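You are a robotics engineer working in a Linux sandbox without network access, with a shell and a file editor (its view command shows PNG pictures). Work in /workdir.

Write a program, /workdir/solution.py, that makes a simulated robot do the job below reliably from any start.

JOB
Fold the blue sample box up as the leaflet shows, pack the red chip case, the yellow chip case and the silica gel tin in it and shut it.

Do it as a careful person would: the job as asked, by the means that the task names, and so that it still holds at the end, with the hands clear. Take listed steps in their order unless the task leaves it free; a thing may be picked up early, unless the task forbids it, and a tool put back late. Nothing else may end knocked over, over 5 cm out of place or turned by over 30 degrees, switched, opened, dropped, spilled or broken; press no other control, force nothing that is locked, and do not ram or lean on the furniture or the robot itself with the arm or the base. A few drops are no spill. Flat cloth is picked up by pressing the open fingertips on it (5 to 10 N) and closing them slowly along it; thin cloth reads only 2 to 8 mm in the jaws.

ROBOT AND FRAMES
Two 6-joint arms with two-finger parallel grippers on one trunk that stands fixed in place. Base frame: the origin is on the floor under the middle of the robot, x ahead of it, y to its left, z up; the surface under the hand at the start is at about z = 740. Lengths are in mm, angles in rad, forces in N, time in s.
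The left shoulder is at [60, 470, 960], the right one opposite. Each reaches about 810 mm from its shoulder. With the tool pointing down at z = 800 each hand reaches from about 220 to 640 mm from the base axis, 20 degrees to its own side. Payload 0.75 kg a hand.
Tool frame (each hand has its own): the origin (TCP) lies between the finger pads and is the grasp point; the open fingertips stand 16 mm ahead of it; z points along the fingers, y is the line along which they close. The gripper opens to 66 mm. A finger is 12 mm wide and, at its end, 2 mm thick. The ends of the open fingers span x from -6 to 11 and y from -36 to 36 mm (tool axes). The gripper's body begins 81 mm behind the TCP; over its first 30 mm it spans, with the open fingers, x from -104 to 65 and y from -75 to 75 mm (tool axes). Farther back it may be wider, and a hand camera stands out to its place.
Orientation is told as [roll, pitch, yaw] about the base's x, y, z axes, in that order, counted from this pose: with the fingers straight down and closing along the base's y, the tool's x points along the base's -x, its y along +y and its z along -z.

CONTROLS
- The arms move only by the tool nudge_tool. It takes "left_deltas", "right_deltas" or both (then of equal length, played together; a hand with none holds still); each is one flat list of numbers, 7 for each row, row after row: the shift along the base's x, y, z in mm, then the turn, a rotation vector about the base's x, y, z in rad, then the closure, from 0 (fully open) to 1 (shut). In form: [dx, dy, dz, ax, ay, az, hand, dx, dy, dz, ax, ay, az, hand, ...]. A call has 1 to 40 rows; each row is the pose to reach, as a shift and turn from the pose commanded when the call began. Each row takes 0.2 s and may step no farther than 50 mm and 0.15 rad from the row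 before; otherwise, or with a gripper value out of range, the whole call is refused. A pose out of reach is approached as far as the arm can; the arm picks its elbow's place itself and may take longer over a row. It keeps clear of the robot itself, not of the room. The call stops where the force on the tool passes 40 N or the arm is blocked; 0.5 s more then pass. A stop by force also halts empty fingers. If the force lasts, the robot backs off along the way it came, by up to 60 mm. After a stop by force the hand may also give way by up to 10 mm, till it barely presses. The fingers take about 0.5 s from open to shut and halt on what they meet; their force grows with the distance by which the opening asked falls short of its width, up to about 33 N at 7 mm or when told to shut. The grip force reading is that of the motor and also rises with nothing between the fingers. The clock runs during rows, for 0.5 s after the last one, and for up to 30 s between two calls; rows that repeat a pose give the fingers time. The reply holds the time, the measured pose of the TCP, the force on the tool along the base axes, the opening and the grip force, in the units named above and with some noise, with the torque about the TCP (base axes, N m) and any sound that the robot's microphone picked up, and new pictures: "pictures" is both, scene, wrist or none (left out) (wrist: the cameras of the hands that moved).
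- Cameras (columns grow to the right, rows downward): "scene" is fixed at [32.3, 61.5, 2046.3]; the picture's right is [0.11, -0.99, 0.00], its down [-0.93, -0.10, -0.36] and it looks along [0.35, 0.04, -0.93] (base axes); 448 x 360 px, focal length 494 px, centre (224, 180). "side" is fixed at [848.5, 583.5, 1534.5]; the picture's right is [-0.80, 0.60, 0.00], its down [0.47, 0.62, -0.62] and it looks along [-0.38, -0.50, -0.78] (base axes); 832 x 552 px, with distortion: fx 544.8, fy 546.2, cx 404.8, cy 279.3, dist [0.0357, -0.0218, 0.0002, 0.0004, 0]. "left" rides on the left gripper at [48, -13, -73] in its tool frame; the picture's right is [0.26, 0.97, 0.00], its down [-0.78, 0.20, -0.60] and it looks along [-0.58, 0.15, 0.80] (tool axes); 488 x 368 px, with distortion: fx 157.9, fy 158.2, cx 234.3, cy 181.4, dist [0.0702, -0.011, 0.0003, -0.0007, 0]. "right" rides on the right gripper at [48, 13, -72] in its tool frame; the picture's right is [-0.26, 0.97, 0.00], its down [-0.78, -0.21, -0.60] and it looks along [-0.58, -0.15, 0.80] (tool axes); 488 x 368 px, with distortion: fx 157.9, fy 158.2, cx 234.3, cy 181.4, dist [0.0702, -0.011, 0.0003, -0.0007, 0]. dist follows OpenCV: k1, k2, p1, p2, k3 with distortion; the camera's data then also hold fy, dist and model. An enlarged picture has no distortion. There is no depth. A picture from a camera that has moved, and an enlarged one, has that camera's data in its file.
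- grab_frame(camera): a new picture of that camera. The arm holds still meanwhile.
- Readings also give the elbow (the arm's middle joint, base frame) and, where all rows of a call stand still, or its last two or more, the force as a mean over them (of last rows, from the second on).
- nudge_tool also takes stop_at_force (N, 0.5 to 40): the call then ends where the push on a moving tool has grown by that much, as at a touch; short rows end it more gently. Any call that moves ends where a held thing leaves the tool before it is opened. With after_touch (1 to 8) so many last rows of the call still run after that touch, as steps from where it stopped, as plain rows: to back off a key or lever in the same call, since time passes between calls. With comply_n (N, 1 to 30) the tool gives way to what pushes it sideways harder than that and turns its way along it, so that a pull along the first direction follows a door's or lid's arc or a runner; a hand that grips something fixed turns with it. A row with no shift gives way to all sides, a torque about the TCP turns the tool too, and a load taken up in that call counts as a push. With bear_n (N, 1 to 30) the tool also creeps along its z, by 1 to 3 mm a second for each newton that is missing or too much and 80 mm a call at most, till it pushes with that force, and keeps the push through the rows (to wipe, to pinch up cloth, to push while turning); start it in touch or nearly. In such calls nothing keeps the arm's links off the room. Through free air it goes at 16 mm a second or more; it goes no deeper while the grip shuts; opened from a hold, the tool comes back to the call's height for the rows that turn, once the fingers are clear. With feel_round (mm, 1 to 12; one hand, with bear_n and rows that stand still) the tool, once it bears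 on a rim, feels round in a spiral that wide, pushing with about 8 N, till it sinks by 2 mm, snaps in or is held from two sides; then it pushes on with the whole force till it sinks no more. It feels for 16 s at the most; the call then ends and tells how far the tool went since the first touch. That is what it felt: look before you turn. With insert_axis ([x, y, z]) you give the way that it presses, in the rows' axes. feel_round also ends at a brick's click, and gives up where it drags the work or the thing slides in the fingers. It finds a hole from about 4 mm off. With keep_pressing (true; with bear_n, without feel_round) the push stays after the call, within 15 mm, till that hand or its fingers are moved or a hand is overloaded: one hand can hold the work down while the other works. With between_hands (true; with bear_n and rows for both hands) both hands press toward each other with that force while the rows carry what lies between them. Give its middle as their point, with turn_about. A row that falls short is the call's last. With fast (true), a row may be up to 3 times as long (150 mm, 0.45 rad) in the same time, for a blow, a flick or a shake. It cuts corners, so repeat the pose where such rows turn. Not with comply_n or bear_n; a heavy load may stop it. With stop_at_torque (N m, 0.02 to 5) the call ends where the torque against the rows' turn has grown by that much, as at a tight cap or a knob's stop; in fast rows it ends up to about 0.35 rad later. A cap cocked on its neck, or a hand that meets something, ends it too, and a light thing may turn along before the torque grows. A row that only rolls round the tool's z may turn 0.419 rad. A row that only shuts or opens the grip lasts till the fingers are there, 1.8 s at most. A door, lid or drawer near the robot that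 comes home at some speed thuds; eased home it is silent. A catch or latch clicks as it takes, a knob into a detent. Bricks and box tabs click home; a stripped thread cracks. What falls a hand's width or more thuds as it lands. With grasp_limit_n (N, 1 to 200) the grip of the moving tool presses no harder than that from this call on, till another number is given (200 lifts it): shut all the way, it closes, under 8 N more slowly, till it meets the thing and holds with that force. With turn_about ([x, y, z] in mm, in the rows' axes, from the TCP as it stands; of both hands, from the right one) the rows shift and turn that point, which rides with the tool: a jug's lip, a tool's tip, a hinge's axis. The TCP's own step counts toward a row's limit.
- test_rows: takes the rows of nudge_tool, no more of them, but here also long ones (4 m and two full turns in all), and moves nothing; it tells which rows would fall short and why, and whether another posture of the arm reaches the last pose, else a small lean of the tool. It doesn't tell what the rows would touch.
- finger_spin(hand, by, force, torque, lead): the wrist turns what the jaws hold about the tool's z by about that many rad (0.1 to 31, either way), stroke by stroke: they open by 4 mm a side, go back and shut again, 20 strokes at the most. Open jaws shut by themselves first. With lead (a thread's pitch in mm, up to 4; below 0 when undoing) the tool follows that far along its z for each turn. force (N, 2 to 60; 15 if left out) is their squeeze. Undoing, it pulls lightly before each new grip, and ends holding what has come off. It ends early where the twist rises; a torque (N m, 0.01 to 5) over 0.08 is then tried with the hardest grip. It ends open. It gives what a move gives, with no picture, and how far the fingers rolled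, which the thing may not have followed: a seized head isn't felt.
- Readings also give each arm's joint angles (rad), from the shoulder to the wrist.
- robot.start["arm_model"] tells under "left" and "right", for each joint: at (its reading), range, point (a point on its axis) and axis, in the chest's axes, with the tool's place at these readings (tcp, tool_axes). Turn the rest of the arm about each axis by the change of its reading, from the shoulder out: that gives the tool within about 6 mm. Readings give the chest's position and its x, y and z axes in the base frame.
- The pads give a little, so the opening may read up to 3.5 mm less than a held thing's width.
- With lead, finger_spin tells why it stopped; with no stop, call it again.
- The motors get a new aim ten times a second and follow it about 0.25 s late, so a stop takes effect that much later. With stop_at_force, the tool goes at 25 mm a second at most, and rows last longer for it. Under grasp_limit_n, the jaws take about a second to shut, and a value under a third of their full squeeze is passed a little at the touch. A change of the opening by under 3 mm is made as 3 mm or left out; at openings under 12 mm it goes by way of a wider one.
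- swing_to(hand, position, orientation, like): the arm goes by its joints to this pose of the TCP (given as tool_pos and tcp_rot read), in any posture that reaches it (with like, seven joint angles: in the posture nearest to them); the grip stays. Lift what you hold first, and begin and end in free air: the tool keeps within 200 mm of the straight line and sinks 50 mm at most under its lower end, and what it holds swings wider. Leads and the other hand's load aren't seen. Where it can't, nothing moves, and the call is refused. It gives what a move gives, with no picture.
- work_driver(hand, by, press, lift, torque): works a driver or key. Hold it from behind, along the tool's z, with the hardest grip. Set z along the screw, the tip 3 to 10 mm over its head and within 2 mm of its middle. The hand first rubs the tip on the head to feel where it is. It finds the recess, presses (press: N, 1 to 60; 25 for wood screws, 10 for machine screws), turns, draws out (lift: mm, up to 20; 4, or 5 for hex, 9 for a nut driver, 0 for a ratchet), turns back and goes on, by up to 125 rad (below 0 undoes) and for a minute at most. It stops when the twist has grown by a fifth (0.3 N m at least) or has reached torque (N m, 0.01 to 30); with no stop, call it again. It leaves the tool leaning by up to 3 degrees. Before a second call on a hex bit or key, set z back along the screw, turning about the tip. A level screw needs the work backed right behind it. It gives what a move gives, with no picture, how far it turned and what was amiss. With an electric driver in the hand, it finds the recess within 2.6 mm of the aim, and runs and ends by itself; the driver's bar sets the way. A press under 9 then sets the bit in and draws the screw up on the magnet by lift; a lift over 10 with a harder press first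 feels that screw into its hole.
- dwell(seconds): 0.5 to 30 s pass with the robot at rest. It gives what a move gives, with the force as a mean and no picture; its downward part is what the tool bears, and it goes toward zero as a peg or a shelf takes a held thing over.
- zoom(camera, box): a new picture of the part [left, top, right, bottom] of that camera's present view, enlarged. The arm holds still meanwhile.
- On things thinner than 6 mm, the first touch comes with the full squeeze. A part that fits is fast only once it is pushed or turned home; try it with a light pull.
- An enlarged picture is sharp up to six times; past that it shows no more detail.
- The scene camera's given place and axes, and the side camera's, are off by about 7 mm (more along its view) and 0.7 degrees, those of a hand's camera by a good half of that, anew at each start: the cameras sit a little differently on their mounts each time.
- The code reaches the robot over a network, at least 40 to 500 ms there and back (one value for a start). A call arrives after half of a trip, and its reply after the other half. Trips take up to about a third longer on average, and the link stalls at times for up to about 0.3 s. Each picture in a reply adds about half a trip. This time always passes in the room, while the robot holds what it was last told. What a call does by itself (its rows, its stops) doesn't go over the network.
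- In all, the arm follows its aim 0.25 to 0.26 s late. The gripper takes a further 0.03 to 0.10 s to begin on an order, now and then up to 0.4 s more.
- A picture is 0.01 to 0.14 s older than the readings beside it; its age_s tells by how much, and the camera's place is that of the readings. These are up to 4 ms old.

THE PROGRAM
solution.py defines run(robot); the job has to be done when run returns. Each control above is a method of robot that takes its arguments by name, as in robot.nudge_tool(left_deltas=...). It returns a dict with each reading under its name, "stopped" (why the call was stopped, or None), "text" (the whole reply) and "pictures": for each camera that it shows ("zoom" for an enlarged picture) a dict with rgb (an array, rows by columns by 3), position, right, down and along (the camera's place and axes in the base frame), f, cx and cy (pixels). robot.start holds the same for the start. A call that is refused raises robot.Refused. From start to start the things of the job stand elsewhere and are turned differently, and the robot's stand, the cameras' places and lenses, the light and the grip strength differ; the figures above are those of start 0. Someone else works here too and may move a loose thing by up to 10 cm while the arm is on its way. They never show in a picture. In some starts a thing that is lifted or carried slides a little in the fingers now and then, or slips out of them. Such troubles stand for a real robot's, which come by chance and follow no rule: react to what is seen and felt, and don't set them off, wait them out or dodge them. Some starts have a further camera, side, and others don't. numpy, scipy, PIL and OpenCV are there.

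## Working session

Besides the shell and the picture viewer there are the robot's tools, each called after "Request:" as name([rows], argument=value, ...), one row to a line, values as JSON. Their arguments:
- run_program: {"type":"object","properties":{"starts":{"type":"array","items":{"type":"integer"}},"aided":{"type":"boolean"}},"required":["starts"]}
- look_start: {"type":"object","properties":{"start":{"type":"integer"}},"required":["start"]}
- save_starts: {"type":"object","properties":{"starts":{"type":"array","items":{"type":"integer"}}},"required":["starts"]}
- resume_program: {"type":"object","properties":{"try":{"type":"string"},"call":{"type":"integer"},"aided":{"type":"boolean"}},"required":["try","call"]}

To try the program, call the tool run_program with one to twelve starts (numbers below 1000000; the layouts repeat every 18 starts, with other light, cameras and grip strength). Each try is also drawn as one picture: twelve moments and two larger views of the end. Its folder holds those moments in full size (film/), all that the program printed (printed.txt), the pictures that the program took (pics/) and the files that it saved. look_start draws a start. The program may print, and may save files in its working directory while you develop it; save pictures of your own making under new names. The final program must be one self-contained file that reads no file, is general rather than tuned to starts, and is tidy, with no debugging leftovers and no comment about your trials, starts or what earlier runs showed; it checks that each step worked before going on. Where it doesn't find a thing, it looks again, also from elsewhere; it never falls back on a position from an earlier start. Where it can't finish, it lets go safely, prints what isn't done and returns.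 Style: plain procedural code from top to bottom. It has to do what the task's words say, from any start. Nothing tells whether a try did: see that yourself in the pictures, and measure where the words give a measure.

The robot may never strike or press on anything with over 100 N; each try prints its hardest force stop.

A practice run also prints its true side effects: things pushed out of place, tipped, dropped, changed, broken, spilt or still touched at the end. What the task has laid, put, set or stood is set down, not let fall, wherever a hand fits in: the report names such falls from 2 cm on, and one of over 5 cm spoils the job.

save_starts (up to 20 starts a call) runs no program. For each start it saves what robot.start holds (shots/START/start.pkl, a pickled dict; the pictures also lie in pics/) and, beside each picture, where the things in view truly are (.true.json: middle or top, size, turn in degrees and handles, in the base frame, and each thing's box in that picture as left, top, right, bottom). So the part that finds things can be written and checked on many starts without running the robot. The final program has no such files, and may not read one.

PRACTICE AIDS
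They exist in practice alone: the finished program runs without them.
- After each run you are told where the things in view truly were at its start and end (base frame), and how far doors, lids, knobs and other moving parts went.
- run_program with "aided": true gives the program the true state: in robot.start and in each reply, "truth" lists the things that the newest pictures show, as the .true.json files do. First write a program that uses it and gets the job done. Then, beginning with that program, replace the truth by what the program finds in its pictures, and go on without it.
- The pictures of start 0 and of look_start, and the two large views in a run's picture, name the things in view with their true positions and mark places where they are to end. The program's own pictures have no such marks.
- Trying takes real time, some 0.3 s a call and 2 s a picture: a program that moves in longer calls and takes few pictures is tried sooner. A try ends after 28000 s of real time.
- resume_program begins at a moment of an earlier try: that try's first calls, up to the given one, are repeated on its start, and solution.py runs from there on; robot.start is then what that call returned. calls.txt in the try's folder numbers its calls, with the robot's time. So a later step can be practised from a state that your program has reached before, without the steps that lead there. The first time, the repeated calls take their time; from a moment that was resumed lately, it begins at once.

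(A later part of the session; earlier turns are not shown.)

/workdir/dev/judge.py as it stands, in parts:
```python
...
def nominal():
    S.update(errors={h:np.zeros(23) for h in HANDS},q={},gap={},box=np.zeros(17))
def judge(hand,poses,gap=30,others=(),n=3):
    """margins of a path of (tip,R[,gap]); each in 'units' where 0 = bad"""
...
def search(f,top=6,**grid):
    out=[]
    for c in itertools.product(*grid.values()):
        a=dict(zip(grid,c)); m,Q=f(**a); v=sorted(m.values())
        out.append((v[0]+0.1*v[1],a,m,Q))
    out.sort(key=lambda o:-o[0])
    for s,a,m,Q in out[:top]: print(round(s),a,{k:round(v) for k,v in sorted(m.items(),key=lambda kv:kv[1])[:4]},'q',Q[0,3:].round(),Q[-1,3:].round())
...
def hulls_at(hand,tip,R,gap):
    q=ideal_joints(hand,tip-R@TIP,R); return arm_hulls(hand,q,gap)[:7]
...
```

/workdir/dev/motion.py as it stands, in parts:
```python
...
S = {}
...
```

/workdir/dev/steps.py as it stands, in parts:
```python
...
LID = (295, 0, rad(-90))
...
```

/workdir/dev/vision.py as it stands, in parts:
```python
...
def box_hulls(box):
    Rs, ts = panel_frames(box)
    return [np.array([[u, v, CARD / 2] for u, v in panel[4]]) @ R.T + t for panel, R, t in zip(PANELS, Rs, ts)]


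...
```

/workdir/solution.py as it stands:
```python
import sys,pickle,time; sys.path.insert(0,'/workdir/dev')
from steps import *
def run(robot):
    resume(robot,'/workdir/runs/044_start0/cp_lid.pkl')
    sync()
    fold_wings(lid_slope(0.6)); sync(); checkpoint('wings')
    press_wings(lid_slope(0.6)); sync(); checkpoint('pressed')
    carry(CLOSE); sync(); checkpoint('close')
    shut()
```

```bash
cd /workdir; cat dev/vision.py dev/setup_.py dev/dbg.py dev/check.py dev/judge.py
```

```text
from motion import *

# ---------------------------------------------------------------- the box's model
# Box frame: origin under the middle of the floor panel, u across, v toward the lid, z up.

CARD = 2.7


def both_halves(half):
    return half + [(-u, v) for u, v in half[::-1]]


def make_panels():
    """name, parent, a point of the crease, the crease's axis, outline in the flat blank."""
    panels = [
        ("floor", None, (0, 0), (1, 0), both_halves([(81.5, -86.6), (81.5, 86.6)])),
        ("front", "floor", (0, -86.6), (-1, 0), both_halves([(81.5, -86.6), (83.1, -92), (83.1, -137.6)])),
        ("top", "front", (0, -137.6), (-1, 0), both_halves([(78.7, -137.6), (78.5, -144.4)])),
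        ("inner", "top", (0, -144.4), (-1, 0),
         both_halves([(78.5, -144.4), (75, -192), (63, -192), (60, -195), (30, -195), (27, -192)])),
        ("back", "floor", (0, 86.6), (1, 0), both_halves([(81.5, 86.6), (81.5, 137.5)])),
        ("lid", "back", (0, 137.5), (1, 0), both_halves([(77.8, 137.5), (77.8, 300.4)])),
        ("flap", "lid", (0, 300.4), (1, 0), both_halves([(72, 300.4), (60.2, 342)]))]
    wing = [(77, 143.8), (85.7, 145.4), (93.5, 150.5), (103, 160.6), (111.7, 174), (120.1, 190.7), (120.1, 276), (77, 293)]
    ear = [(84.8, 83.2), (84.8, 141.5), (120.2, 141.5), (130.6, 121.5), (130.6, 83.2)]
    for s, tag in ((-1, "-"), (1, "+")):
        panels += [
            ("side" + tag, "floor", (81.5 * s, 0), (0, -s),
             [(u * s, v) for u, v in [(81.5, -83.2), (132.7, -83.2), (132.7, 83.2), (81.5, 83.2)]]),
            ("front ear" + tag, "side" + tag, (0, -83.2), (-1, 0), [(u * s, -v) for u, v in ear]),
            ("back ear" + tag, "side" + tag, (0, 83.2), (1, 0), [(u * s, v) for u, v in ear]),
            ("wing" + tag, "lid", (77 * s, 0), (0, -s), [(u * s, v) for u, v in wing])]
    return panels


PANELS = make_panels()
PART = {panel[0]: i for i, panel in enumerate(PANELS)}


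def make_rim():
    """Points along the panels' outlines: panel, place, outward direction."""
    rim = []
    for i, panel in enumerate(PANELS):
        poly = np.array(panel[4], float)
        sense = np.sign(cv2.contourArea(poly.astype(np.float32), True))
        for a, b in zip(poly, np.roll(poly, -1, 0)):
            length = np.linalg.norm(b - a)
            if length > 7:
                d = (b - a) / length
                for t in np.linspace(1.5, length - 1.5, 2 * max(1, int(length / 6)) + 1)[1::2]:
                    rim.append([i, *(a + d * t), CARD / 2, sense * d[1], -sense * d[0], 0])
    rim = np.array(rim)
    return rim[:, 0].astype(int), rim[:, 1:4], rim[:, 4:7]


RIM_PANEL, RIM_AT, RIM_OUT = make_rim()


def panel_frames(box):
    """box = x, y, yaw and the fold of each panel after the floor; gives each panel's turn and shift."""
    Rs, ts = [rot_z(box[2])], [np.array([box[0], box[1], TABLE])]
    for i, (_, parent, at, axis, _) in enumerate(PANELS[1:], 1):
        Q = rot_x(axis[0] * box[2 + i]) if axis[0] else rot_y(axis[1] * box[2 + i])
        pivot = np.array([*at, CARD / 2])
        Rs.append(Rs[PART[parent]] @ Q)
        ts.append(ts[PART[parent]] + Rs[PART[parent]] @ (pivot - Q @ pivot))
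    return np.array(Rs), np.array(ts)


def on_panel(box, name, u, v, lift=0.0):
    Rs, ts = panel_frames(box)
    return Rs[PART[name]] @ [u, v, CARD / 2 + lift] + ts[PART[name]]


def box_hulls(box):
    Rs, ts = panel_frames(box)
    return [np.array([[u, v, CARD / 2] for u, v in panel[4]]) @ R.T + t for panel, R, t in zip(PANELS, Rs, ts)]


def block(xs, ys, zs):
    return np.array([[x, y, z] for x in xs for y in ys for z in zs], float)


def hand_hulls(hand, p, R, gap):
    """Convex pieces of the gripper, the two fingers first."""
    finger = np.vstack([block((-2, 9), (0, 2), (16,)), block((-27, 28), (3, 23), (-45,)), block((-22, 22), (5, 25), (-81,))])
    pieces = [(finger + [0, gap / 2, 0]) * [1, s, 1] for s in (1, -1)]
    pieces += [block((-24, 24), (-75, 75), (-81, -115)), block((20, 63), np.array([-13, 13]) - 13 * SIGN[hand], (-64, -92)),
               block((-106, -20), (-22, 22), (-84, -135)), block((-30, 30), (-30, 30), (-115, -220))]
    return [piece @ R.T + p for piece in pieces]


def arm_hulls(hand, q, gap):
    points = chain(hand, q + S["errors"][hand][:6])[1] + S["errors"][hand][12:15]
    cube = block((-28, 28), (-28, 28), (-28, 28))
    return hand_hulls(hand, *true_pose(hand, q), gap) + [np.vstack([cube + points[2], cube + points[4]]),
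                                                         np.vstack([1.5 * cube + points[1], 1.5 * cube + points[2]])]


# ---------------------------------------------------------------- pictures

def make_view(name, picture, reply):
    """A picture without distortion, with all that is needed to place its camera."""
    rgb, f = picture["rgb"], picture["f"]
    if "dist" in picture:
        K = np.array([[f, 0, picture["cx"] - 0.5], [0, picture.get("fy", f), picture["cy"] - 0.5], [0, 0, 1]])
        ideal = K.copy()
        ideal[1, 1] = f
        maps = cv2.initUndistortRectifyMap(K, np.asarray(picture["dist"], float), None, ideal, rgb.shape[1::-1], cv2.CV_32FC1)
        rgb = cv2.remap(rgb, *maps, cv2.INTER_CUBIC)
    U, _, V = np.linalg.svd(np.column_stack([picture[k] for k in ("right", "down", "along")]))
    view = {"name": name, "rgb": rgb, "f": f, "centre": np.array([picture["cx"], picture["cy"]]) - 0.5,
            "read": (np.array(picture["position"], float), U @ V), "q": dict(S["q"]), "gap": dict(S["gap"])}
    if name in HANDS:
        view["load"] = weight_torques(name, S["q"][name])
    return view


def camera_of(view, errors=None):
    """The camera's true place and axes."""
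    name, (at, axes) = view["name"], view["read"]
    e = S["errors"][name] if errors is None else errors
    if name not in HANDS:
        return at + e[:3], turn(e[3:]) @ axes
    p0, R0 = chain(name, view["q"][name])[2:]
    p, R = true_pose(name, view["q"][name], e, view["load"])
    return p + R @ (R0.T @ (at - p0) + e[17:20]), R @ turn(e[20:23]) @ R0.T @ axes


def project(view, camera, points):
    local = (np.atleast_2d(points) - camera[0]) @ camera[1]
    return view["centre"] + view["f"] * local[:, :2] / np.maximum(local[:, 2:], 1e-3)


def paint(mask, view, camera, points, value=1, convex=True):
    local = (points - camera[0]) @ camera[1]
    near = 12.0
    if local[:, 2].min() < near:
        ahead, behind = local[local[:, 2] >= near], local[local[:, 2] < near]
        cuts = [a + (b - a) * (a[2] - near) / (a[2] - b[2]) for a in ahead for b in behind]
        local, convex = np.array(list(ahead) + cuts), True
    if len(local) > 2:
        px = np.round(8 * (view["centre"] + view["f"] * local[:, :2] / local[:, 2:])).astype(np.int32)
        cv2.fillPoly(mask, [cv2.convexHull(px) if convex else px], value, shift=3)


def robot_mask(view, camera, margin=2):
    mask = np.zeros(view["rgb"].shape[:2], np.uint8)
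    for hand in HANDS:
        hulls = arm_hulls(hand, view["q"][hand], view["gap"][hand])
        for hull in hulls[:2] if hand == view["name"] else hulls:
            paint(mask, view, camera, hull)
    return cv2.dilate(mask, np.ones((2 * margin + 1,) * 2, np.uint8))


def sample(image, px, fill=0.0, order=1):
    return map_coordinates(image, [px[..., 1], px[..., 0]], order=order, cval=fill)


def colours(view):
    """How blue and how bright each pixel is."""
    if "blue" not in view:
        rgb = cv2.GaussianBlur(view["rgb"].astype(np.float32), (0, 0), 0.7)
        view["blue"], view["bright"] = rgb[..., 2] - rgb[..., 0], rgb.mean(2)
    return view["blue"], view["bright"]


def find_edges(view, camera, box, reach):
    """Matches the model's outline with the places where the picture's blue ends, within reach pixels."""
    Rs, ts = panel_frames(box)
    R, t = Rs[RIM_PANEL], ts[RIM_PANEL]
    local = RIM_AT.copy()
    facing = ((camera[0] - np.einsum("nij,nj->ni", R, local) - t) * R[:, :, 2]).sum(1)
    local[:, 2] += np.sign(facing) * CARD / 2
    world, out = np.einsum("nij,nj->ni", R, local) + t, np.einsum("nij,nj->ni", R, RIM_OUT)
    px = project(view, camera, world)
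    along = project(view, camera, world + np.cross(out, R[:, :, 2])) - px
    normal = along[:, ::-1] * [1, -1] / (np.linalg.norm(along, axis=1)[:, None] + 1e-9)
    normal *= np.sign(((project(view, camera, world + out) - px) * normal).sum(1))[:, None]
    depth = (world - camera[0]) @ camera[1][:, 2]
    model = np.zeros(view["rgb"].shape[:2], np.uint8)
    for hull in box_hulls(box):
        paint(model, view, camera, hull, convex=False)
    scale = view["f"] / np.maximum(depth, 20)
    clear = (depth > 20) & (np.abs(facing) > 0.12 * np.linalg.norm(world - camera[0], axis=1))
    for gap in (2.0 + 1.0 * scale, 3.0 + 3.5 * scale):
        clear &= sample(model, px + gap[:, None] * normal, 1, 0) == 0
    index = np.flatnonzero(clear)
    px, normal = px[index], normal[index]
    steps = np.arange(-reach - 3, reach + 3.01, 0.5)
    line = px[:, None] + steps[None, :, None] * normal[:, None]
    blue, bright = (sample(image, line, np.nan) for image in colours(view))
    hidden = sample(robot_mask(view, camera), line, 1, 0)
    with np.errstate(invalid="ignore"):
        good = ((blue[:, :-12] > 12 + 0.12 * bright[:, :-12]) & (blue[:, 12:] < 0.45 * blue[:, :-12])
                & (bright[:, 12:] > 0.45 * bright[:, :-12]) & (hidden[:, 12:] + hidden[:, :-12] == 0))
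    drop = np.where(good, np.nan_to_num(blue[:, 4:-8] - blue[:, 8:-4]), 0)
    best = (drop * (1 - 0.5 * np.abs(steps[6:-6]) / reach)).argmax(1)
    rows = np.arange(len(index))
    found = (drop[rows, best] > 6) & (best > 0) & (best < drop.shape[1] - 1)
    near = np.clip(best[:, None] + np.arange(-3, 4), 0, drop.shape[1] - 1)
    weight = np.maximum(drop[rows[:, None], near] - 0.5 * drop[rows, best][:, None], 0) + 1e-9
    shift = (weight * steps[6:-6][near]).sum(1) / weight.sum(1)
    return {"panel": RIM_PANEL[index][found], "local": local[index][found], "normal": normal[found],
            "px": (px + shift[:, None] * normal)[found], "sought": int((hidden[:, len(steps) // 2] == 0).sum())}


def edge_misses(view, camera, frames, edges):
    world = np.einsum("nij,nj->ni", frames[0][edges["panel"]], edges["local"]) + frames[1][edges["panel"]]
    return ((project(view, camera, world) - edges["px"]) * edges["normal"]).sum(1)


def fit_edges(views, start, spread, unpack, reaches, guess=None):
    """Robust least squares over the values that unpack(view, x) turns into a camera and a box."""
    x = (start if guess is None else guess).copy()
    for reach in reaches:
        edges = [find_edges(view, *unpack(view, x), reach) for view in views]
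        slopes = []
        for view, e in zip(views, edges):
            def misses(y):
                camera, box = unpack(view, y)
                return edge_misses(view, camera, panel_frames(box), e)
            r = misses(x)
            J = np.zeros((len(r), len(x)))
            for i in view.get("uses", np.flatnonzero(spread)):
                y = x.copy()
                y[i] += 0.01 * spread[i]
                J[:, i] = (misses(y) - r) / 0.01
            slopes.append((r, J))
        r, J = np.concatenate([s[0] for s in slopes]), np.vstack([s[1] for s in slopes])
        prior = np.divide(x - start, spread, out=np.zeros(len(x)), where=spread > 0)
        step = np.zeros(len(x))
        for _ in range(6):
            w = 1 / (1 + ((r + J @ step) / (0.3 * reach)) ** 2) / (0.5 * reach) ** 2
            H = J.T @ (J * w[:, None]) + np.eye(len(x))
            step = -np.linalg.solve(H, J.T @ (w * r) + prior)
        x += step * spread
    agree = np.sum(np.abs(r + J @ step) < 1.2) / max(1, sum(e["sought"] for e in edges))
    return x, spread * np.sqrt(np.diag(np.linalg.inv(H))), agree


def views_of(reply):
    return [make_view(name, picture, reply) for name, picture in reply["pictures"].items()]


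def grab(name):
    reply = take(S["robot"].grab_frame(camera=name))
    return make_view(name, reply["pictures"][name], reply)


def zoom_on(name, points, margin):
    """An enlarged picture of a fixed camera that holds these points."""
    wide = S["wide"][name]
    camera = camera_of(wide)
    px = project(wide, camera, points)
    pad = margin * wide["f"] / np.linalg.norm(np.mean(points, 0) - camera[0])
    size = np.array(wide["rgb"].shape[1::-1], float)
    low, high = np.clip(px.min(0) - pad, 0, size - 20), np.clip(px.max(0) + pad, 20, size)
    reply = take(S["robot"].zoom(camera=name, box=[float(v) for v in (*low, *high)]))
    return make_view(name, reply["pictures"]["zoom"], reply)


def table_map(view, image, xs, ys, z=TABLE):
    """The picture as it lies on a level plane: rows along x, columns along y."""
    X, Y = np.meshgrid(xs, ys, indexing="ij")
    px = project(view, camera_of(view), np.column_stack([X.ravel(), Y.ravel(), np.full(X.size, z)]))
    px = px.reshape(*X.shape, 2).astype(np.float32)
    return cv2.remap(image, px[..., 0], px[..., 1], cv2.INTER_LINEAR)


def search_box(view, box):
    """Tries all places and turns of the box, folded as given, on the blue of a view from above."""
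    cell, half = 4.0, 95
    xs, ys = np.arange(250 - half * cell, 680 + half * cell, cell), np.arange(-400 - half * cell, 400 + half * cell, cell)
    blue, bright = colours(view)
    score = np.where(blue > 12 + 0.12 * bright, 1, -1).astype(np.float32) * (robot_mask(view, camera_of(view)) == 0)
    plan = table_map(view, score, xs, ys)
    best = (-np.inf, None)
    for yaw in np.radians(np.arange(0, 360, 3)):
        shape = np.zeros((2 * half + 1,) * 2, np.uint8)
        for hull in box_hulls(np.r_[0, 0, yaw, box[3:]]):
            cv2.fillPoly(shape, [np.round(hull[:, 1::-1] / cell + half).astype(np.int32)], 1)
        pattern = 2.0 * shape - cv2.dilate(shape, np.ones((11, 11), np.uint8))
        match = cv2.matchTemplate(plan, pattern.astype(np.float32), cv2.TM_CCORR) / np.abs(pattern).sum()
        i, j = np.unravel_index(match.argmax(), match.shape)
        if match[i, j] > best[0]:
            best = (match[i, j], np.r_[xs[i + half], ys[j + half], yaw, box[3:]])
    return best


# ---------------------------------------------------------------- calibration

ARM_SPREAD = np.r_[0.02, 0.02, 0.02, 0.05, 0.05, 0.05, 0, 0.001, 0.003, 0.005, 0.005, 0, 8, 8, 6, 0.008, 0.008,
                   2, 2, 2, 0.006, 0.006, 0.006]
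CAMERA_SPREAD = np.r_[6, 6, 8, 0.01, 0.01, 0.01]


def calibrate(views, box):
    """Fits the errors of the arms and of all cameras, and the blank's place, to views of the flat blank."""
    names = sorted({view["name"] for view in views})
    spreads = [ARM_SPREAD if name in HANDS else CAMERA_SPREAD for name in names]
    ends = np.cumsum([3] + [len(s) for s in spreads])
    span = {name: slice(a, b) for name, a, b in zip(names, ends, ends[1:])}
    spread = np.concatenate([[30, 30, 0.1]] + spreads)
    for view in views:
        view["uses"] = [i for i in np.r_[0:3, span[view["name"]]] if spread[i] > 0]

    def unpack(view, x):
        return camera_of(view, x[span[view["name"]]]), np.r_[x[:3], box[3:]]
    x, _, agree = fit_edges(views, np.r_[box[:3], np.zeros(len(spread) - 3)], spread, unpack, (28, 22, 16, 10, 6, 4, 2, 2))
    for name in names:
        S["errors"][name] = x[span[name]]
    for view in views:
        del view["uses"]
    return np.r_[x[:3], box[3:]], agree
from vision import *
FLAT = np.zeros(len(PANELS) + 2)


def park(hands=HANDS):
    routes = {}
    for h in hands:
        p = tip_now(h)[0]
        routes[h] = [to([p[0], p[1], max(p[2], 900)], step=40),
                     to([300, 400 * SIGN[h], 1000], attitude(-15 * SIGN[h], 10, 0), step=45, free=True)]
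    move(routes)


def survey():
    S["wide"] = {v["name"]: v for v in views_of(S["robot"].start) if v["name"] not in HANDS}
    for name in S["wide"]:
        S["errors"][name] = np.zeros(6)
    for h in HANDS:
        swing(h, ideal_joints(h, np.array([300, 400 * SIGN[h], 1020.]), attitude(-15 * SIGN[h], 10, 0)))
    score, box = search_box(grab("scene"), FLAT)
    print("blank", score, box[:3])
    views = [zoom_on(name, np.vstack(box_hulls(box)), 50) for name in S["wide"]]
    middle = on_panel(box, "floor", 0, 70)
    looks = [(-40, 150, 170, -40, 5, 0), (-50, 90, 110, -50, 20, 0), (-20, 110, 100, -95, 35, 60), (20, 120, 100, -90, 35, -50),
             (-40, 150, 90, -50, 10, -110), (-70, 140, 100, 0, 35, -60), (-60, 150, 90, -10, 30, 60), (-50, 150, 80, -50, 5, 100)]
    for dx, dy, dz, heading, tilt, roll in looks:
        routes = {h: [to([middle[0] + dx, np.clip(middle[1], -120, 120) + dy * SIGN[h], TABLE + dz],
                                attitude(heading * SIGN[h], tilt, roll * SIGN[h]), step=40, free=True)] for h in HANDS}
        views += views_of(move(routes, rest=2, pictures="wrist"))
    S["box"], agree = calibrate(views, box)
    print("calibrated", agree, S["box"][:3])
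    return views
from vision import *
import pickle,os,json
np.set_printoptions(suppress=True,precision=1,linewidth=200)
def overlay(view,box,name=None,scale=2,edges=None):
    cam=camera_of(view); im=cv2.resize(view['rgb'],None,fx=scale,fy=scale,interpolation=cv2.INTER_CUBIC)
    Rs,ts=panel_frames(box); W=np.einsum('nij,nj->ni',Rs[RIM_PANEL],RIM_AT)+ts[RIM_PANEL]
    for u,v in (project(view,cam,W)+0.5)*scale:
        if abs(u)<5e3 and abs(v)<5e3: cv2.circle(im,(int(u),int(v)),1,(255,0,0),-1)
    if edges is not None:
        for u,v in (edges['px']+0.5)*scale: cv2.circle(im,(int(u),int(v)),1,(0,255,0),-1)
    if name: cv2.imwrite(name,im[...,::-1])
    return im
def truth_of(r=None):
    r=r or S['reply']; return {t['name'].replace('blue sample box ',''):t for t in r.get('truth',[])}
def tilt_of(T):
    if not T.get('blue sample box',{}).get('tilt'): return ''
    v=[np.array(t['axis'])*(1 if 'left' in n else -1) for n,t in T.items() if n.endswith(' side')]
    u=[np.array(t['axis'])*(1 if n in('back wall','lid','lid flap') else -1) for n,t in T.items() if n in('back wall','front wall','lid','inner wall')]
    return (f' pitch{-np.degrees(np.mean(v,0)[2]):.0f}' if v else '')+(f' roll{-np.degrees(np.mean(u,0)[2]):.0f}' if u else '')
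def angles(r=None):
    T=truth_of(r); b=T.get('blue sample box',{})
    return str([int(x) for x in b.get('centre',[])]).replace(' ','')+str(b.get('yaw'))+tilt_of(T)+' '+' '.join(f"{''.join(w[0] if i<len(n.split())-1 else w for i,w in enumerate(n.split()))}={t['now']:.0f}" for n,t in sorted(T.items()) if 'now' in t and abs(t['now'])>1.5)
def report(tag='',hands=HANDS):
    r=S['readings']; s=f"{tag} t={r['time']:.0f}"
    for h in hands:
        if h in S['goal']:
            g,R=S['goal'][h]; p,Rn=tip_now(h); L=lambda v:v@S['frame'][1]
            i=lambda v:'['+','.join(str(int(round(x))) for x in v)+']'
            s+=f" | {h[0]} {i(L(p-S['frame'][0]))} e{i(L(p-g))} {np.degrees(np.linalg.norm(turn_of(Rn@R.T))):.0f}d F{i(L(np.array(r[h+'_ft_force'])))} g{S['gap'][h]}"
    print(s,'|',angles() if 'truth' in S['reply'] else '')
def save_state(name='state.pkl'):
    pickle.dump({k:v for k,v in S.items() if k not in('robot',)},open(name,'wb'))
def load_state(robot,path):
    S.clear(); S.update(pickle.load(open(path,'rb'))); S['robot']=robot; take(robot.start)
def ncall():
    return S['robot'].n
class Counter:
    def __init__(s,robot,n=0): s.r=robot; s.n=n; s.start=robot.start; s.Refused=robot.Refused
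    def __getattr__(s,k):
        f=getattr(s.r,k)
        def g(**a): s.n+=1; return f(**a)
        return g
def checkpoint(tag):
    S['n']=ncall(); save_state(f'cp_{tag}.pkl'); print(f'CHECKPOINT {tag} call {S["n"]} ')
def resume(robot,path):
    load_state(robot,path); S['robot']=Counter(robot,S['n'])
from dbg import *
import motion
from scipy.optimize import nnls
STAND=block((-300,180),(-650,650),(760,835))
def dist(P,Q):
    lo=np.maximum(P.min(0)-Q.max(0),Q.min(0)-P.max(0)).max()
    if lo>60: return lo
    D=(P[:,None]-Q[None]).reshape(-1,3)
    w=nnls(np.vstack([D.T,1e4*np.ones(len(D))]),np.r_[0,0,0,1e4],maxiter=1000)[0]
    return np.linalg.norm(w@D)
NAMES=['f1','f2','rail','cam','d405','wrist','fore','upper']
def clearances(qs,gaps):
    H={h:arm_hulls(h,qs[h],gaps[h]) for h in HANDS}; out={}
    for h in HANDS:
        out[h[0]+'-table']=min((k[:,2].min()-TABLE,n) for k,n in zip(H[h][2:],NAMES[2:]))
        out[h[0]+'-stand']=min((dist(k,STAND),n) for k,n in zip(H[h][:7],NAMES))
    out['hands']=min((dist(a,b),n+'/'+m) for a,n in zip(H['left'],NAMES) for b,m in zip(H['right'],NAMES))
    return out
def check_paths(paths,limit=12):
    worst={}
    for k in range(max(len(p) for p in paths.values())):
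        qs=dict(S['q']); gaps=dict(S['gap'])
        for h,p in paths.items():
            q,g,_=p[min(k,len(p)-1)]; qs[h]=q; gaps[h]=OPEN*(1-g)
        for n,v in clearances(qs,gaps).items():
            if n not in worst or v[0]<worst[n][0]: worst[n]=(*v,k)
    for h,p in paths.items():
        Q=np.degrees([k[0] for k in p])
        if np.abs(Q[:,4]).min()<13: print('   SINGULAR',h,np.abs(Q[:,4]).min().round(),'q4 jump',np.abs(np.diff(Q[:,3],prepend=np.degrees(S['q'][h][3]))).max().round())
        if (Q>np.degrees(Q_HIGH)-4).any() or (Q<np.degrees(Q_LOW)+4).any() or Q[:,2].min()<28: print('   LIMIT',h,Q.min(0).round(),Q.max(0).round())
    bad={n:(round(v[0]),*v[1:]) for n,v in worst.items() if v[0]<(limit if 'table' not in n else 5)}
    if bad: print('   CLOSE',bad)
    return min(v[0] for n,v in worst.items())
_play=motion.play
def play(paths,*a,**k):
    if check_paths(paths)<=0: raise Trouble('would collide')
    return _play(paths,*a,**k)
motion.play=play
class Fake:
    """dry run: the arm goes exactly where it is told"""
    n=0
def dry():
    def fplay(paths,*a,**k):
        check_paths(paths)
        for h,p in paths.items():
            S['q'][h],S['grip'][h],S['push'][h]=p[-1]; S['gap'][h]=OPEN*(1-p[-1][1]); S['goal'][h]=tip_now(h)
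            S['rows']=S.get('rows',0)
        S['rows']+=max(len(p) for p in paths.values())+5
        return {'pictures':{}}
    motion.play=fplay
from work import *
import itertools
def nominal():
    S.update(errors={h:np.zeros(23) for h in HANDS},q={},gap={},box=np.zeros(17))
def judge(hand,poses,gap=30,others=(),n=3):
    """margins of a path of (tip,R[,gap]); each in 'units' where 0 = bad"""
    Q=[];P=[]
    for a,b in zip(poses,poses[1:]+poses[-1:]):
        sw=turn_of(b[1]@a[1].T)
        for t in np.arange(n)/n if a is not b else [0]:
            P.append((a[0]+(b[0]-a[0])*t,turn(sw*t)@a[1],a[2] if len(a)>2 else gap))
    Q=np.degrees([ideal_joints(hand,p-R@TIP,R) for p,R,g in P])
    far=max(np.linalg.norm(p-215.75*R[:,2]-[60,470*SIGN[hand],960]) for p,R,g in P)
    wrapq=np.abs(np.diff(Q[:,[3,5]],axis=0)).max()>170 if len(Q)>1 else False
    m={'reach':(600-far)/1.5,'sing':(Q[:,4].min()-10)*1.5,'q5':(122-Q[:,4].max())*2,'roll':-50 if wrapq else 172-np.abs(Q[:,[3,5]]).max(),'elbow':172-Q[:,2].max(),'sh':(68-Q[:,1].max())*2}
    if min(m.values())>-10:
        H=[hand_hulls(hand,p-R@TIP,R,g) for p,R,g in P[::n]]
        m['table']=min(k[:,2].min()-TABLE for h in H for k in h[2:])
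        m['stand']=min(dist(k,STAND) for h in H for k in h)-5
        for name,hulls,first in others: m[name]=min(dist(k,o) for h in H for k in h[first:] for o in hulls)
    return m,Q
def search(f,top=6,**grid):
    out=[]
    for c in itertools.product(*grid.values()):
        a=dict(zip(grid,c)); m,Q=f(**a); v=sorted(m.values())
        out.append((v[0]+0.1*v[1],a,m,Q))
    out.sort(key=lambda o:-o[0])
    for s,a,m,Q in out[:top]: print(round(s),a,{k:round(v) for k,v in sorted(m.items(),key=lambda kv:kv[1])[:4]},'q',Q[0,3:].round(),Q[-1,3:].round())
def flap_pose(a,u,z,depth,lean,flip,off=0):
    d=D(0,np.cos(rad(a)),np.sin(rad(a))); U=D(1,0,0); n=D(0,-np.sin(rad(a)),np.cos(rad(a)))
    return B(u,300.4,z)+(41.6-depth)*d+off*n, tool(-d*np.cos(rad(lean))+U*np.sin(rad(lean)),flip*U)
def wing_pose(s,a,v,z,depth,lean,flip,off=0):
    p,R=side_pose(s,a,v,z,depth+8.1,lean,flip,off); return p-D(4.5*s,0,0),R
def side_pose(s,a,v,z,depth,lean,flip,off=0):
    """crease at height z, panel a degrees over level"""
    d=D(s*np.cos(rad(a)),0,np.sin(rad(a))); V=D(0,1,0); n=D(-s*np.sin(rad(a)),0,np.cos(rad(a)))
    return B(s*81.5,v,z)+(51.2-depth)*d+off*n, tool(-d*np.cos(rad(lean))+V*np.sin(rad(lean)),flip*V)

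def folded(**k):
    """hulls of the box at S['box'] place with these folds (degrees)"""
    b=S['box'].copy(); b[3:]=0
    for n,a in k.items():
        for name,i in PART.items():
            if name.rstrip('+-').replace(' ','_')==n: b[2+i]=rad(a)
    return dict(zip(PART,box_hulls(b)))
def hulls_at(hand,tip,R,gap):
    q=ideal_joints(hand,tip-R@TIP,R); return arm_hulls(hand,q,gap)[:7]
def flank(R, height):
    """Corners of the shut fingers at their tip and at this height over it, from the tip."""
    tips = block((-5.5, 5.5), (-2, 2), (0,)) @ R.T
    edges = block((-27.5, 27.5), (-23, 23), (-61,)) @ R.T - tips
    return np.vstack([tips, tips + edges * ((height - tips[:, 2]) / edges[:, 2])[:, None]])
def ear_point(s, e, b, R, away=0, r=42, z=31):
    d, n = D(-s * np.sin(rad(b)), e * np.cos(rad(b)), 0), D(s * np.cos(rad(b)), e * np.sin(rad(b)), 0)
    corners = flank(R, 49 - z)
    return B(81.5 * s, 83.2 * e, z) + (r - corners[4:].mean(0) @ d) * d + (CARD / 2 + away - (corners @ n).min()) * n
```

```bash
cd /workdir; cut -c1-330 runs/045_start0/printed.txt | head -30; ls runs/045_start0/pics | tail -40
```

```text
beside t=452 | l [-143,225,24] e[-1,-5,2] 0d F[0,-2,1] g48.9 | r [144,229,21] e[2,-1,-1] 0d F[1,0,0] g50.5 | [307,-4,741]-90.0 bwall=27 iwall=100 lbear=86 lside=91 lid=4 lflap=52 rbear=89 rside=90 wtop=79
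wing grips t=458 | l [-97,228,9] e[0,-2,1] 0d F[1,3,-3] g1.9 | r [97,231,6] e[0,1,-2] 0d F[0,2,-3] g1.9 | [304,-7,743]-90.0 pitch-0 roll1 bwall=27 iwall=100 lbear=86 llwing=15 lside=91 lid=2 lflap=52 rbear=89 rlwing=17 rside=90 wtop=79
wings (103, 60) t=462 | l [-71,227,24] e[1,-3,2] 1d F[0,0,-2] g1.9 | r [89,228,16] e[1,-2,-3] 0d F[-1,2,-2] g1.9 | [301,-7,743]-90.0 pitch-0 roll1 bwall=25 iwall=100 lbear=85 llwing=100 lside=91 lid=4 lflap=52 rbear=89 rlwing=59 rside=90 wtop=79
wings (60, 103) t=466 | l [-88,228,20] e[-1,-2,0] 1d F[1,1,-3] g1.9 | r [72,229,21] e[0,-1,-1] 1d F[1,-1,1] g1.9 | [303,0,742]-91.0 bwall=25 iwall=100 lbear=85 llwing=62 lside=91 lid=4 lflap=52 rbear=89 rlwing=101 rside=90 wtop=79
let go t=471 | l [-115,226,64] e[1,-4,1] 0d F[1,2,-2] g36.2 | r [114,228,61] e[-2,-2,-2] 0d F[-1,2,-2] g36.2 | [302,-7,741]-90.0 bwall=24 iwall=100 lbear=85 llwing=52 lside=91 lid=4 lflap=52 rbear=89 rlwing=52 rside=90 wtop=79
CHECKPOINT wings call 189 
beside t=474 | l [-121,227,14] e[0,-3,4] 0d F[-2,-3,1] g0.0 | r [122,228,8] e[1,-2,-2] 1d F[1,-3,0] g0.0 | [302,-7,741]-90.0 bwall=24 iwall=100 lbear=85 llwing=52 lside=91 lid=4 lflap=52 rbear=89 rlwing=52 rside=90 wtop=79
pressed t=481 | l [-44,217,5] e[3,-13,-6] 1d F[-3,-4,3] g0.0 | r [44,219,0] e[-4,-11,-10] 2d F[2,-4,5] g0.0 | [294,7,774]-80.0 pitch21 roll-0 bwall=22 iwall=100 lbear=84 llwing=84 lside=90 lflap=52 rbear=89 rlwing=55 rside=90 wtop=79
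free t=487 | [288,5,741]-80.0 bwall=22 iwall=100 lbear=84 llwing=76 lside=90 lflap=52 rbear=89 rlwing=54 rside=90 wtop=79
CHECKPOINT pressed call 196 
carried t=502 | r [82,9,101] e[1,-1,-2] 0d F[0,0,-2] g35.9 | [400,-24,741]-16.0 bwall=21 fwall=90 iwall=100 lbear=84 llwing=76 lside=90 lid=2 rbear=89 rlwing=54 rside=91 wtop=79
CHECKPOINT close call 201 
ready t=515 | l [-3,349,85] e[-3,-1,1] 0d F[1,0,-1] g0.0 | r [-3,-88,49] e[-3,-5,-5] 1d F[-3,-5,19] g56.7 | [400,-24,741]-16.0 fwall=90 iwall=100 lbear=84 llwing=76 lside=90 lid=2 lflap=52 rbear=89 rlwing=54 rside=91 wtop=79
half t=520 | l [-7,134,89] e[-7,-6,1] 1d F[1,0,-1] g0.0 | r [-2,-88,49] e[-2,-5,-5] 1d F[-4,-7,17] g56.7 | [400,-24,741]-16.0 bwall=61 fwall=90 iwall=100 lbear=88 llwing=76 lside=90 lid=7 lflap=52 rbear=89 rlwing=53 wtop=79
back up t=522 | l [-11,79,93] e[-11,-9,-1] 1d F[-1,3,-1] g0.0 | r [-2,-87,49] e[-2,-5,-5] 1d F[-3,-6,17] g56.7 | [400,-24,742]-16.0 bwall=90 fwall=90 iwall=100 lbear=90 llwing=76 lside=90 lid=16 rbear=90 rlwing=53 rside=91 wtop=79
30 t=526 | l [2,70,94] e[2,-8,33] 3d F[-10,10,25] g59.1 | r [-2,-88,48] e[-2,-5,-6] 1d F[-2,-4,17] g56.7 | [400,-24,741]-16.0 bwall=91 fwall=90 iwall=100 lbear=91 llwing=76 lside=90 lid=40 lflap=52 rbear=92 rlwing=53 wtop=79
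50 t=530 | l [3,64,90] e[3,-8,34] 3d F[-10,10,27] g57.2 | r [-2,-87,48] e[-2,-4,-6] 1d F[-2,-5,18] g56.7 | [401,-24,741]-16.0 bwall=91 fwall=90 iwall=100 lbear=95 llwing=76 lid=40 lflap=52 rbear=96 rlwing=53 rside=91 wtop=79
STOPPED stopped in row 12 (left hand): the force on the tool passed its limit at 47 N (the readings are from after the stop); the commanded pose is now the measured one
62 t=533 | l [8,62,90] e[8,-7,38] 5d F[2,0,0] g59.7 | r [0,-87,49] e[0,-4,-5] 1d F[1,0,1] g57.0 | [404,-24,742]-17.0 bwall=90 fwall=90 iwall=100 lbear=90 llwing=75 lid=37 lflap=52 rbear=92 rlwing=53 rside=91 wtop=79
CHECKPOINT 62 call 214 
68 t=538 | l [10,65,77] e[10,-4,26] 3d F[-5,6,22] g57.0 | r [6,-121,73] e[6,9,14] 3d F[2,2,-2] g57.0 | [404,-31,741]-17.0 bwall=91 fwall=90 iwall=100 lbear=92 llwing=72 lid=41 lflap=52 rbear=92 rlwing=53 rside=91 wtop=79
flap in t=542 | l [8,57,76] e[8,-11,26] 4d F[0,7,22] g56.7 | r [-2,-61,79] e[-2,13,18] 3d F[0,0,0] g57.0 | [400,-37,741]-17.0 bwall=91 fwall=90 iwall=100 lbear=92 llwing=72 lside=88 lid=41 lflap=52 rbear=92 rlwing=53 wtop=79
STOPPED stopped in row 20 (left hand): the force on the tool passed its limit at 44 N (the readings are from after the stop); the commanded pose is now the measured one
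82 t=546 | l [-12,34,66] e[-12,-33,20] 8d F[1,-1,0] g53.2 | r [-1,-60,80] e[-1,14,19] 3d F[0,0,0] g57.0 | [377,-70,741]-12.0 bwall=90 fwall=90 iwall=100 lbear=90 llwing=72 lid=40 lflap=61 rbear=91 rlwing=53 rside=91 wtop=79
out t=551 | l [-10,69,26] e[-10,2,-20] 2d F[3,0,-1] g52.1 | r [4,-51,112] e[4,4,12] 2d F[-1,-1,0] g57.0 | [371,-104,741]-12.0 bwall=57 fwall=90 iwall=100 lbear=87 llwing=71 lside=88 lid=21 rbear=90 rlwing=53 rside=91 wtop=79
pressed t=556 | l [-2,112,104] e[-2,2,-6] 1d F[1,-1,0] g52.1 | r [0,-60,48] e[0,-5,-5] 1d F[-1,0,0] g57.0 | [371,-109,741]-13.0 bwall=46 fwall=90 iwall=100 lbear=85 lside=88 lid=21 lflap=52 rbear=90 rlwing=53 rside=91 wtop=79
done t=560 | l [-2,112,104] e[-2,2,-6] 1d F[1,0,-1] g52.1 | r [7,-57,159] e[6,4,9] 2d F[0,0,0] g57.0 | [371,-109,741]-13.0 bwall=46 iwall=100 lbear=86 llwing=71 lside=88 lid=21 lflap=52 rbear=90 rlwing=53 rside=91 wtop=79
237_scene.json
237_scene.png
238_scene.json
238_scene.png
240_scene.json
240_scene.png
242_scene.json
242_scene.png
244_scene.json
244_scene.png
245_scene.json
245_scene.png
249_scene.json
249_scene.png
250_scene.json
250_scene.png
253_scene.json
253_scene.png
255_scene.json
255_scene.png
257_scene.json
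257_scene.png
259_scene.json
259_scene.png
261_scene.json
261_scene.png
263_scene.json
263_scene.png
265_scene.json
265_scene.png
267_scene.json
267_scene.png
269_scene.json
269_scene.png
271_scene.json
271_scene.png
273_scene.json
273_scene.png
275_scene.json
275_scene.png
```

```bash
cd /workdir; ls runs/045_start0 runs/045_start0/film; cat tools/tile.py; python -c "
from PIL import Image
import glob
for f in sorted(glob.glob('runs/045_start0/film/*'))[:3]: print(f, Image.open(f).size)
print(Image.open('runs/045_start0/film.png').size)"; sed -n 178,230p runs/045_start0/calls.txt | cut -c1-120
```

```text
runs/045_start0:
calls.txt
cp_62.pkl
cp_close.pkl
cp_pressed.pkl
cp_wings.pkl
film
film.png
pics
printed.txt
solution.py

runs/045_start0/film:
00_380s.png
01_446s.png
02_453s.png
03_466s.png
04_474s.png
05_487s.png
06_502s.png
07_520s.png
08_530s.png
09_542s.png
10_551s.png
11_561s.png
import sys,cv2,numpy as np
# usage: tile.py out cols width files...
out,cols,w=sys.argv[1],int(sys.argv[2]),int(sys.argv[3]); ims=[]
for f in sys.argv[4:]:
    im=cv2.imread(f); im=cv2.resize(im,(w,int(im.shape[0]*w/im.shape[1])),interpolation=cv2.INTER_AREA if w<im.shape[1] else cv2.INTER_CUBIC)
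    cv2.putText(im,f.split('/')[-1][:-4],(4,16),0,0.5,(0,0,255),1); ims.append(im)
H=max(i.shape[0] for i in ims); ims=[cv2.copyMakeBorder(i,0,H-i.shape[0],0,0,0) for i in ims]
while len(ims)%cols: ims.append(ims[0]*0)
cv2.imwrite(out,np.vstack([np.hstack(ims[i:i+cols]) for i in range(0,len(ims),cols)]))
runs/045_start0/film/00_380s.png (640, 400)
runs/045_start0/film/01_446s.png (640, 400)
runs/045_start0/film/02_453s.png (640, 400)
(1280, 1000)
178 446.7 s grab_frame
179 452.5 s nudge_tool
180 452.7 s grab_frame
181 457.5 s nudge_tool
182 457.7 s grab_frame
183 462.5 s nudge_tool
184 462.7 s grab_frame
185 465.8 s nudge_tool
186 466.0 s grab_frame
187 470.6 s nudge_tool
188 470.7 s grab_frame
189 470.9 s grab_frame
190 474.1 s nudge_tool
191 474.2 s grab_frame
192 481.1 s nudge_tool
193 481.2 s grab_frame
194 486.8 s nudge_tool
195 487.1 s grab_frame
196 487.3 s grab_frame
197 491.1 s nudge_tool
198 495.2 s nudge_tool
199 502.1 s nudge_tool
200 502.2 s grab_frame
201 502.4 s grab_frame
202 509.0 s nudge_tool
203 514.7 s nudge_tool
204 514.8 s grab_frame
205 519.8 s nudge_tool
206 519.9 s grab_frame
207 522.5 s nudge_tool
208 522.6 s grab_frame
209 525.6 s nudge_tool
210 525.7 s grab_frame
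211 529.5 s nudge_tool
212 529.6 s grab_frame
213 532.6 s nudge_tool
214 532.8 s grab_frame
215 537.9 s nudge_tool
216 538.1 s grab_frame
217 541.6 s nudge_tool
218 541.8 s grab_frame
219 546.4 s nudge_tool
220 546.5 s grab_frame
221 551.3 s nudge_tool
222 551.4 s grab_frame
223 556.2 s nudge_tool
224 556.4 s grab_frame
225 560.5 s nudge_tool
226 560.7 s grab_frame
```

```bash
cd /workdir; R=runs/045_start0/film; python tools/tile.py view/a.png 2 560 $R/04_474s.png $R/05_487s.png $R/07_520s.png $R/08_530s.png
```

```text
(no output)
```

View /workdir/view/a.png

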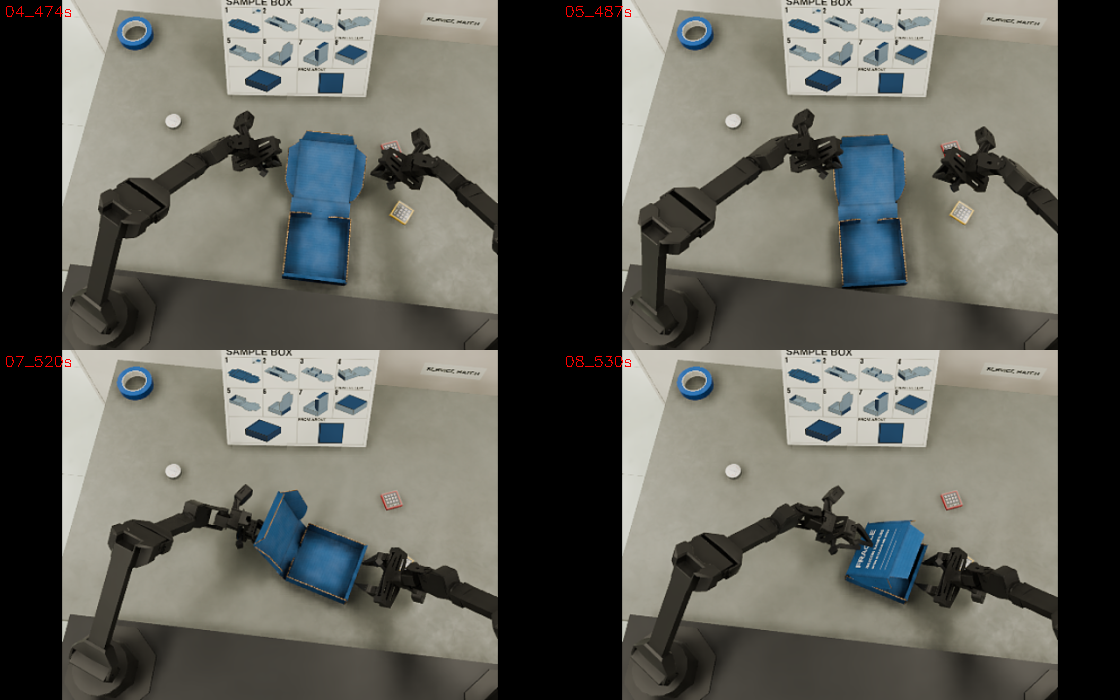

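```bash
cd /workdir
cat tools/dry.py; cat > /tmp/s1.py <<'E'
import sys; sys.path.insert(0,'/workdir/dev')
from steps import *
nominal(); S['box'][:3]=LID; lay(*LID)
def pt(s,a,r=31,v=230):
    c,n=np.cos(rad(a)),np.sin(rad(a)); return B(s*(77+r*c+3*n),v,1.35+r*n-3*c)
b=S['box'].copy(); b[3:]=0; b[2+PART['wing+']]=rad(90); b[2+PART['flap']]=rad(52)
H=dict(zip(PART,box_hulls(b)))
for Rp in ((15,40,-90),(15,45,-90),(5,45,-90),(20,45,0)):
  P=[(pt(-1,a),A(*Rp),0) for a in (40,90,130,168)]
  m,Q=judge('left',P); print(Rp,{k:round(v) for k,v in m.items()})
  hp=sum([hulls_at('left',p,R,0) for p,R,g in P[2:]],[])
  def f(u,v,heading,tilt,roll):
    return judge('right',[(B(u,v,4),A(heading,tilt,roll),44)],others=[('pusher',hp,0),('wing',[H['wing+'],H['flap']],0)])
  search(f,3,u=(0,15),v=(200,230),heading=(130,150,170),tilt=(25,35),roll=(-90,-45,0,45,90,135))
E
python /tmp/s1.py
```

```text
"""dry run of solution.py: arms go exactly where told"""
import sys,pickle; sys.path.insert(0,'/workdir/dev'); sys.path.insert(0,'/workdir')
import check,dbg,motion,vision
from motion import *
check.dry()
class Rb:
    start={}; Refused=Exception; n=0
    def __getattr__(s,k): return lambda **a: {}
dbg.take=lambda r:r
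import solution
def rep(tag='',hands=HANDS):
    print(tag,*[f"{h[0]} q{np.degrees(S['q'][h]).round()}" for h in hands],'rows',S.get('rows'))
for m in list(sys.modules.values()):
    if getattr(m,'__file__',None) and m.__file__.startswith('/workdir'):
        m.report=rep; m.grab=lambda n:None; m.checkpoint=lambda t:None; m.take=lambda r:r; m.settle=lambda *a,**k:None; m.DRY=True
solution.run(Rb())
(15, 40, -90) {'reach': 54, 'sing': 34, 'q5': 175, 'roll': 115, 'elbow': 89, 'sh': 29, 'table': 37, 'stand': 264}
26 {'u': 0, 'v': 200, 'heading': 130, 'tilt': 25, 'roll': 135} {'sh': 24, 'roll': 25, 'pusher': 28, 'wing': 31} q [ -6.  38. 147.] [ -6.  38. 147.]
24 {'u': 0, 'v': 200, 'heading': 150, 'tilt': 25, 'roll': 135} {'wing': 21, 'sh': 23, 'reach': 32, 'pusher': 35} q [ 10.  39. 113.] [ 10.  39. 113.]
22 {'u': 0, 'v': 230, 'heading': 130, 'tilt': 35, 'roll': 135} {'sing': 20, 'wing': 21, 'roll': 23, 'sh': 24} q [ -9.  23. 149.] [ -9.  23. 149.]
(15, 45, -90) {'reach': 60, 'sing': 33, 'q5': 176, 'roll': 102, 'elbow': 87, 'sh': 30, 'table': 26, 'stand': 263}
26 {'u': 0, 'v': 200, 'heading': 130, 'tilt': 25, 'roll': 135} {'sh': 24, 'roll': 25, 'wing': 31, 'reach': 33} q [ -6.  38. 147.] [ -6.  38. 147.]
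24 {'u': 0, 'v': 200, 'heading': 150, 'tilt': 25, 'roll': 135} {'wing': 21, 'sh': 23, 'reach': 32, 'pusher': 35} q [ 10.  39. 113.] [ 10.  39. 113.]
22 {'u': 0, 'v': 230, 'heading': 130, 'tilt': 35, 'roll': 135} {'sing': 20, 'wing': 21, 'roll': 23, 'sh': 24} q [ -9.  23. 149.] [ -9.  23. 149.]
(5, 45, -90) {'reach': 47, 'sing': 48, 'q5': 157, 'roll': 110, 'elbow': 94, 'sh': 23, 'table': 26, 'stand': 274}
26 {'u': 0, 'v': 200, 'heading': 130, 'tilt': 25, 'roll': 135} {'sh': 24, 'roll': 25, 'wing': 31, 'reach': 33} q [ -6.  38. 147.] [ -6.  38. 147.]
24 {'u': 0, 'v': 200, 'heading': 150, 'tilt': 25, 'roll': 135} {'wing': 21, 'sh': 23, 'reach': 32, 'pusher': 36} q [ 10.  39. 113.] [ 10.  39. 113.]
22 {'u': 0, 'v': 230, 'heading': 130, 'tilt': 35, 'roll': 135} {'sing': 20, 'wing': 21, 'roll': 23, 'sh': 24} q [ -9.  23. 149.] [ -9.  23. 149.]
(20, 45, 0) {'reach': 66, 'sing': 25, 'q5': 186, 'roll': 68, 'elbow': 84, 'sh': 33, 'table': 25, 'stand': 233}
26 {'u': 0, 'v': 200, 'heading': 130, 'tilt': 25, 'roll': 135} {'sh': 24, 'roll': 25, 'wing': 31, 'pusher': 32} q [ -6.  38. 147.] [ -6.  38. 147.]
24 {'u': 0, 'v': 200, 'heading': 150, 'tilt': 25, 'roll': 135} {'wing': 21, 'sh': 23, 'reach': 32, 'pusher': 34} q [ 10.  39. 113.] [ 10.  39. 113.]
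22 {'u': 0, 'v': 230, 'heading': 130, 'tilt': 35, 'roll': 135} {'sing': 20, 'wing': 21, 'roll': 23, 'sh': 24} q [ -9.  23. 149.] [ -9.  23. 149.]
```

```bash
cd /workdir; cat > /tmp/s1.py <<'E'
import sys; sys.path.insert(0,'/workdir/dev')
from steps import *
nominal(); S['box'][:3]=LID; lay(*LID)
def pt(s,a,r=31,v=230):
    c,n=np.cos(rad(a)),np.sin(rad(a)); return B(s*(77+r*c+3*n),v,1.35+r*n-3*c)
b=S['box'].copy(); b[3:]=0; b[2+PART['wing+']]=rad(90); b[2+PART['flap']]=rad(52)
H=dict(zip(PART,box_hulls(b)))
for Rp in ((15,42,-90),):
  P=[(pt(-1,a,v=240),A(*Rp),0) for a in (40,90,130,168)]
  m,Q=judge('left',P); print(Rp,{k:round(v) for k,v in m.items()})
  hp=sum([hulls_at('left',p,R,0) for p,R,g in P[2:]],[])
  def f(u,v,heading,tilt,roll):
    return judge('right',[(B(u,v,4),A(heading,tilt,roll),44)],others=[('pusher',hp,0),('wing',[H['wing+'],H['flap']],0)])
  search(f,8,u=(0,15),v=(180,200,230),heading=(90,110,130,150,170),tilt=(22,30),roll=(0,180))
E
python /tmp/s1.py
```

```text
(15, 42, -90) {'reach': 51, 'sing': 35, 'q5': 174, 'roll': 112, 'elbow': 91, 'sh': 27, 'table': 33, 'stand': 274}
28 {'u': 0, 'v': 180, 'heading': 110, 'tilt': 30, 'roll': 180} {'wing': 25, 'sh': 28, 'table': 36, 'pusher': 36} q [ -29.   36. -126.] [ -29.   36. -126.]
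24 {'u': 0, 'v': 180, 'heading': 110, 'tilt': 22, 'roll': 180} {'sh': 22, 'wing': 28, 'reach': 28, 'pusher': 29} q [ -16.   47. -138.] [ -16.   47. -138.]
24 {'u': 15, 'v': 180, 'heading': 90, 'tilt': 30, 'roll': 180} {'sh': 22, 'pusher': 25, 'wing': 26, 'reach': 34} q [ -34.   49. -104.] [ -34.   49. -104.]
23 {'u': 15, 'v': 180, 'heading': 90, 'tilt': 30, 'roll': 0} {'sh': 21, 'pusher': 21, 'wing': 26, 'reach': 34} q [-33.  49.  75.] [-33.  49.  75.]
22 {'u': 0, 'v': 200, 'heading': 110, 'tilt': 30, 'roll': 0} {'wing': 20, 'pusher': 20, 'sh': 22, 'reach': 35} q [-25.  39.  49.] [-25.  39.  49.]
22 {'u': 0, 'v': 180, 'heading': 110, 'tilt': 30, 'roll': 0} {'pusher': 20, 'wing': 26, 'sh': 27, 'sing': 41} q [-28.  37.  53.] [-28.  37.  53.]
22 {'u': 0, 'v': 180, 'heading': 170, 'tilt': 22, 'roll': 180} {'wing': 20, 'sh': 21, 'reach': 27, 'roll': 38} q [ 17.  48. 134.] [ 17.  48. 134.]
21 {'u': 0, 'v': 200, 'heading': 110, 'tilt': 30, 'roll': 180} {'wing': 19, 'sh': 23, 'pusher': 29, 'reach': 35} q [ -26.   38. -130.] [ -26.   38. -130.]
```

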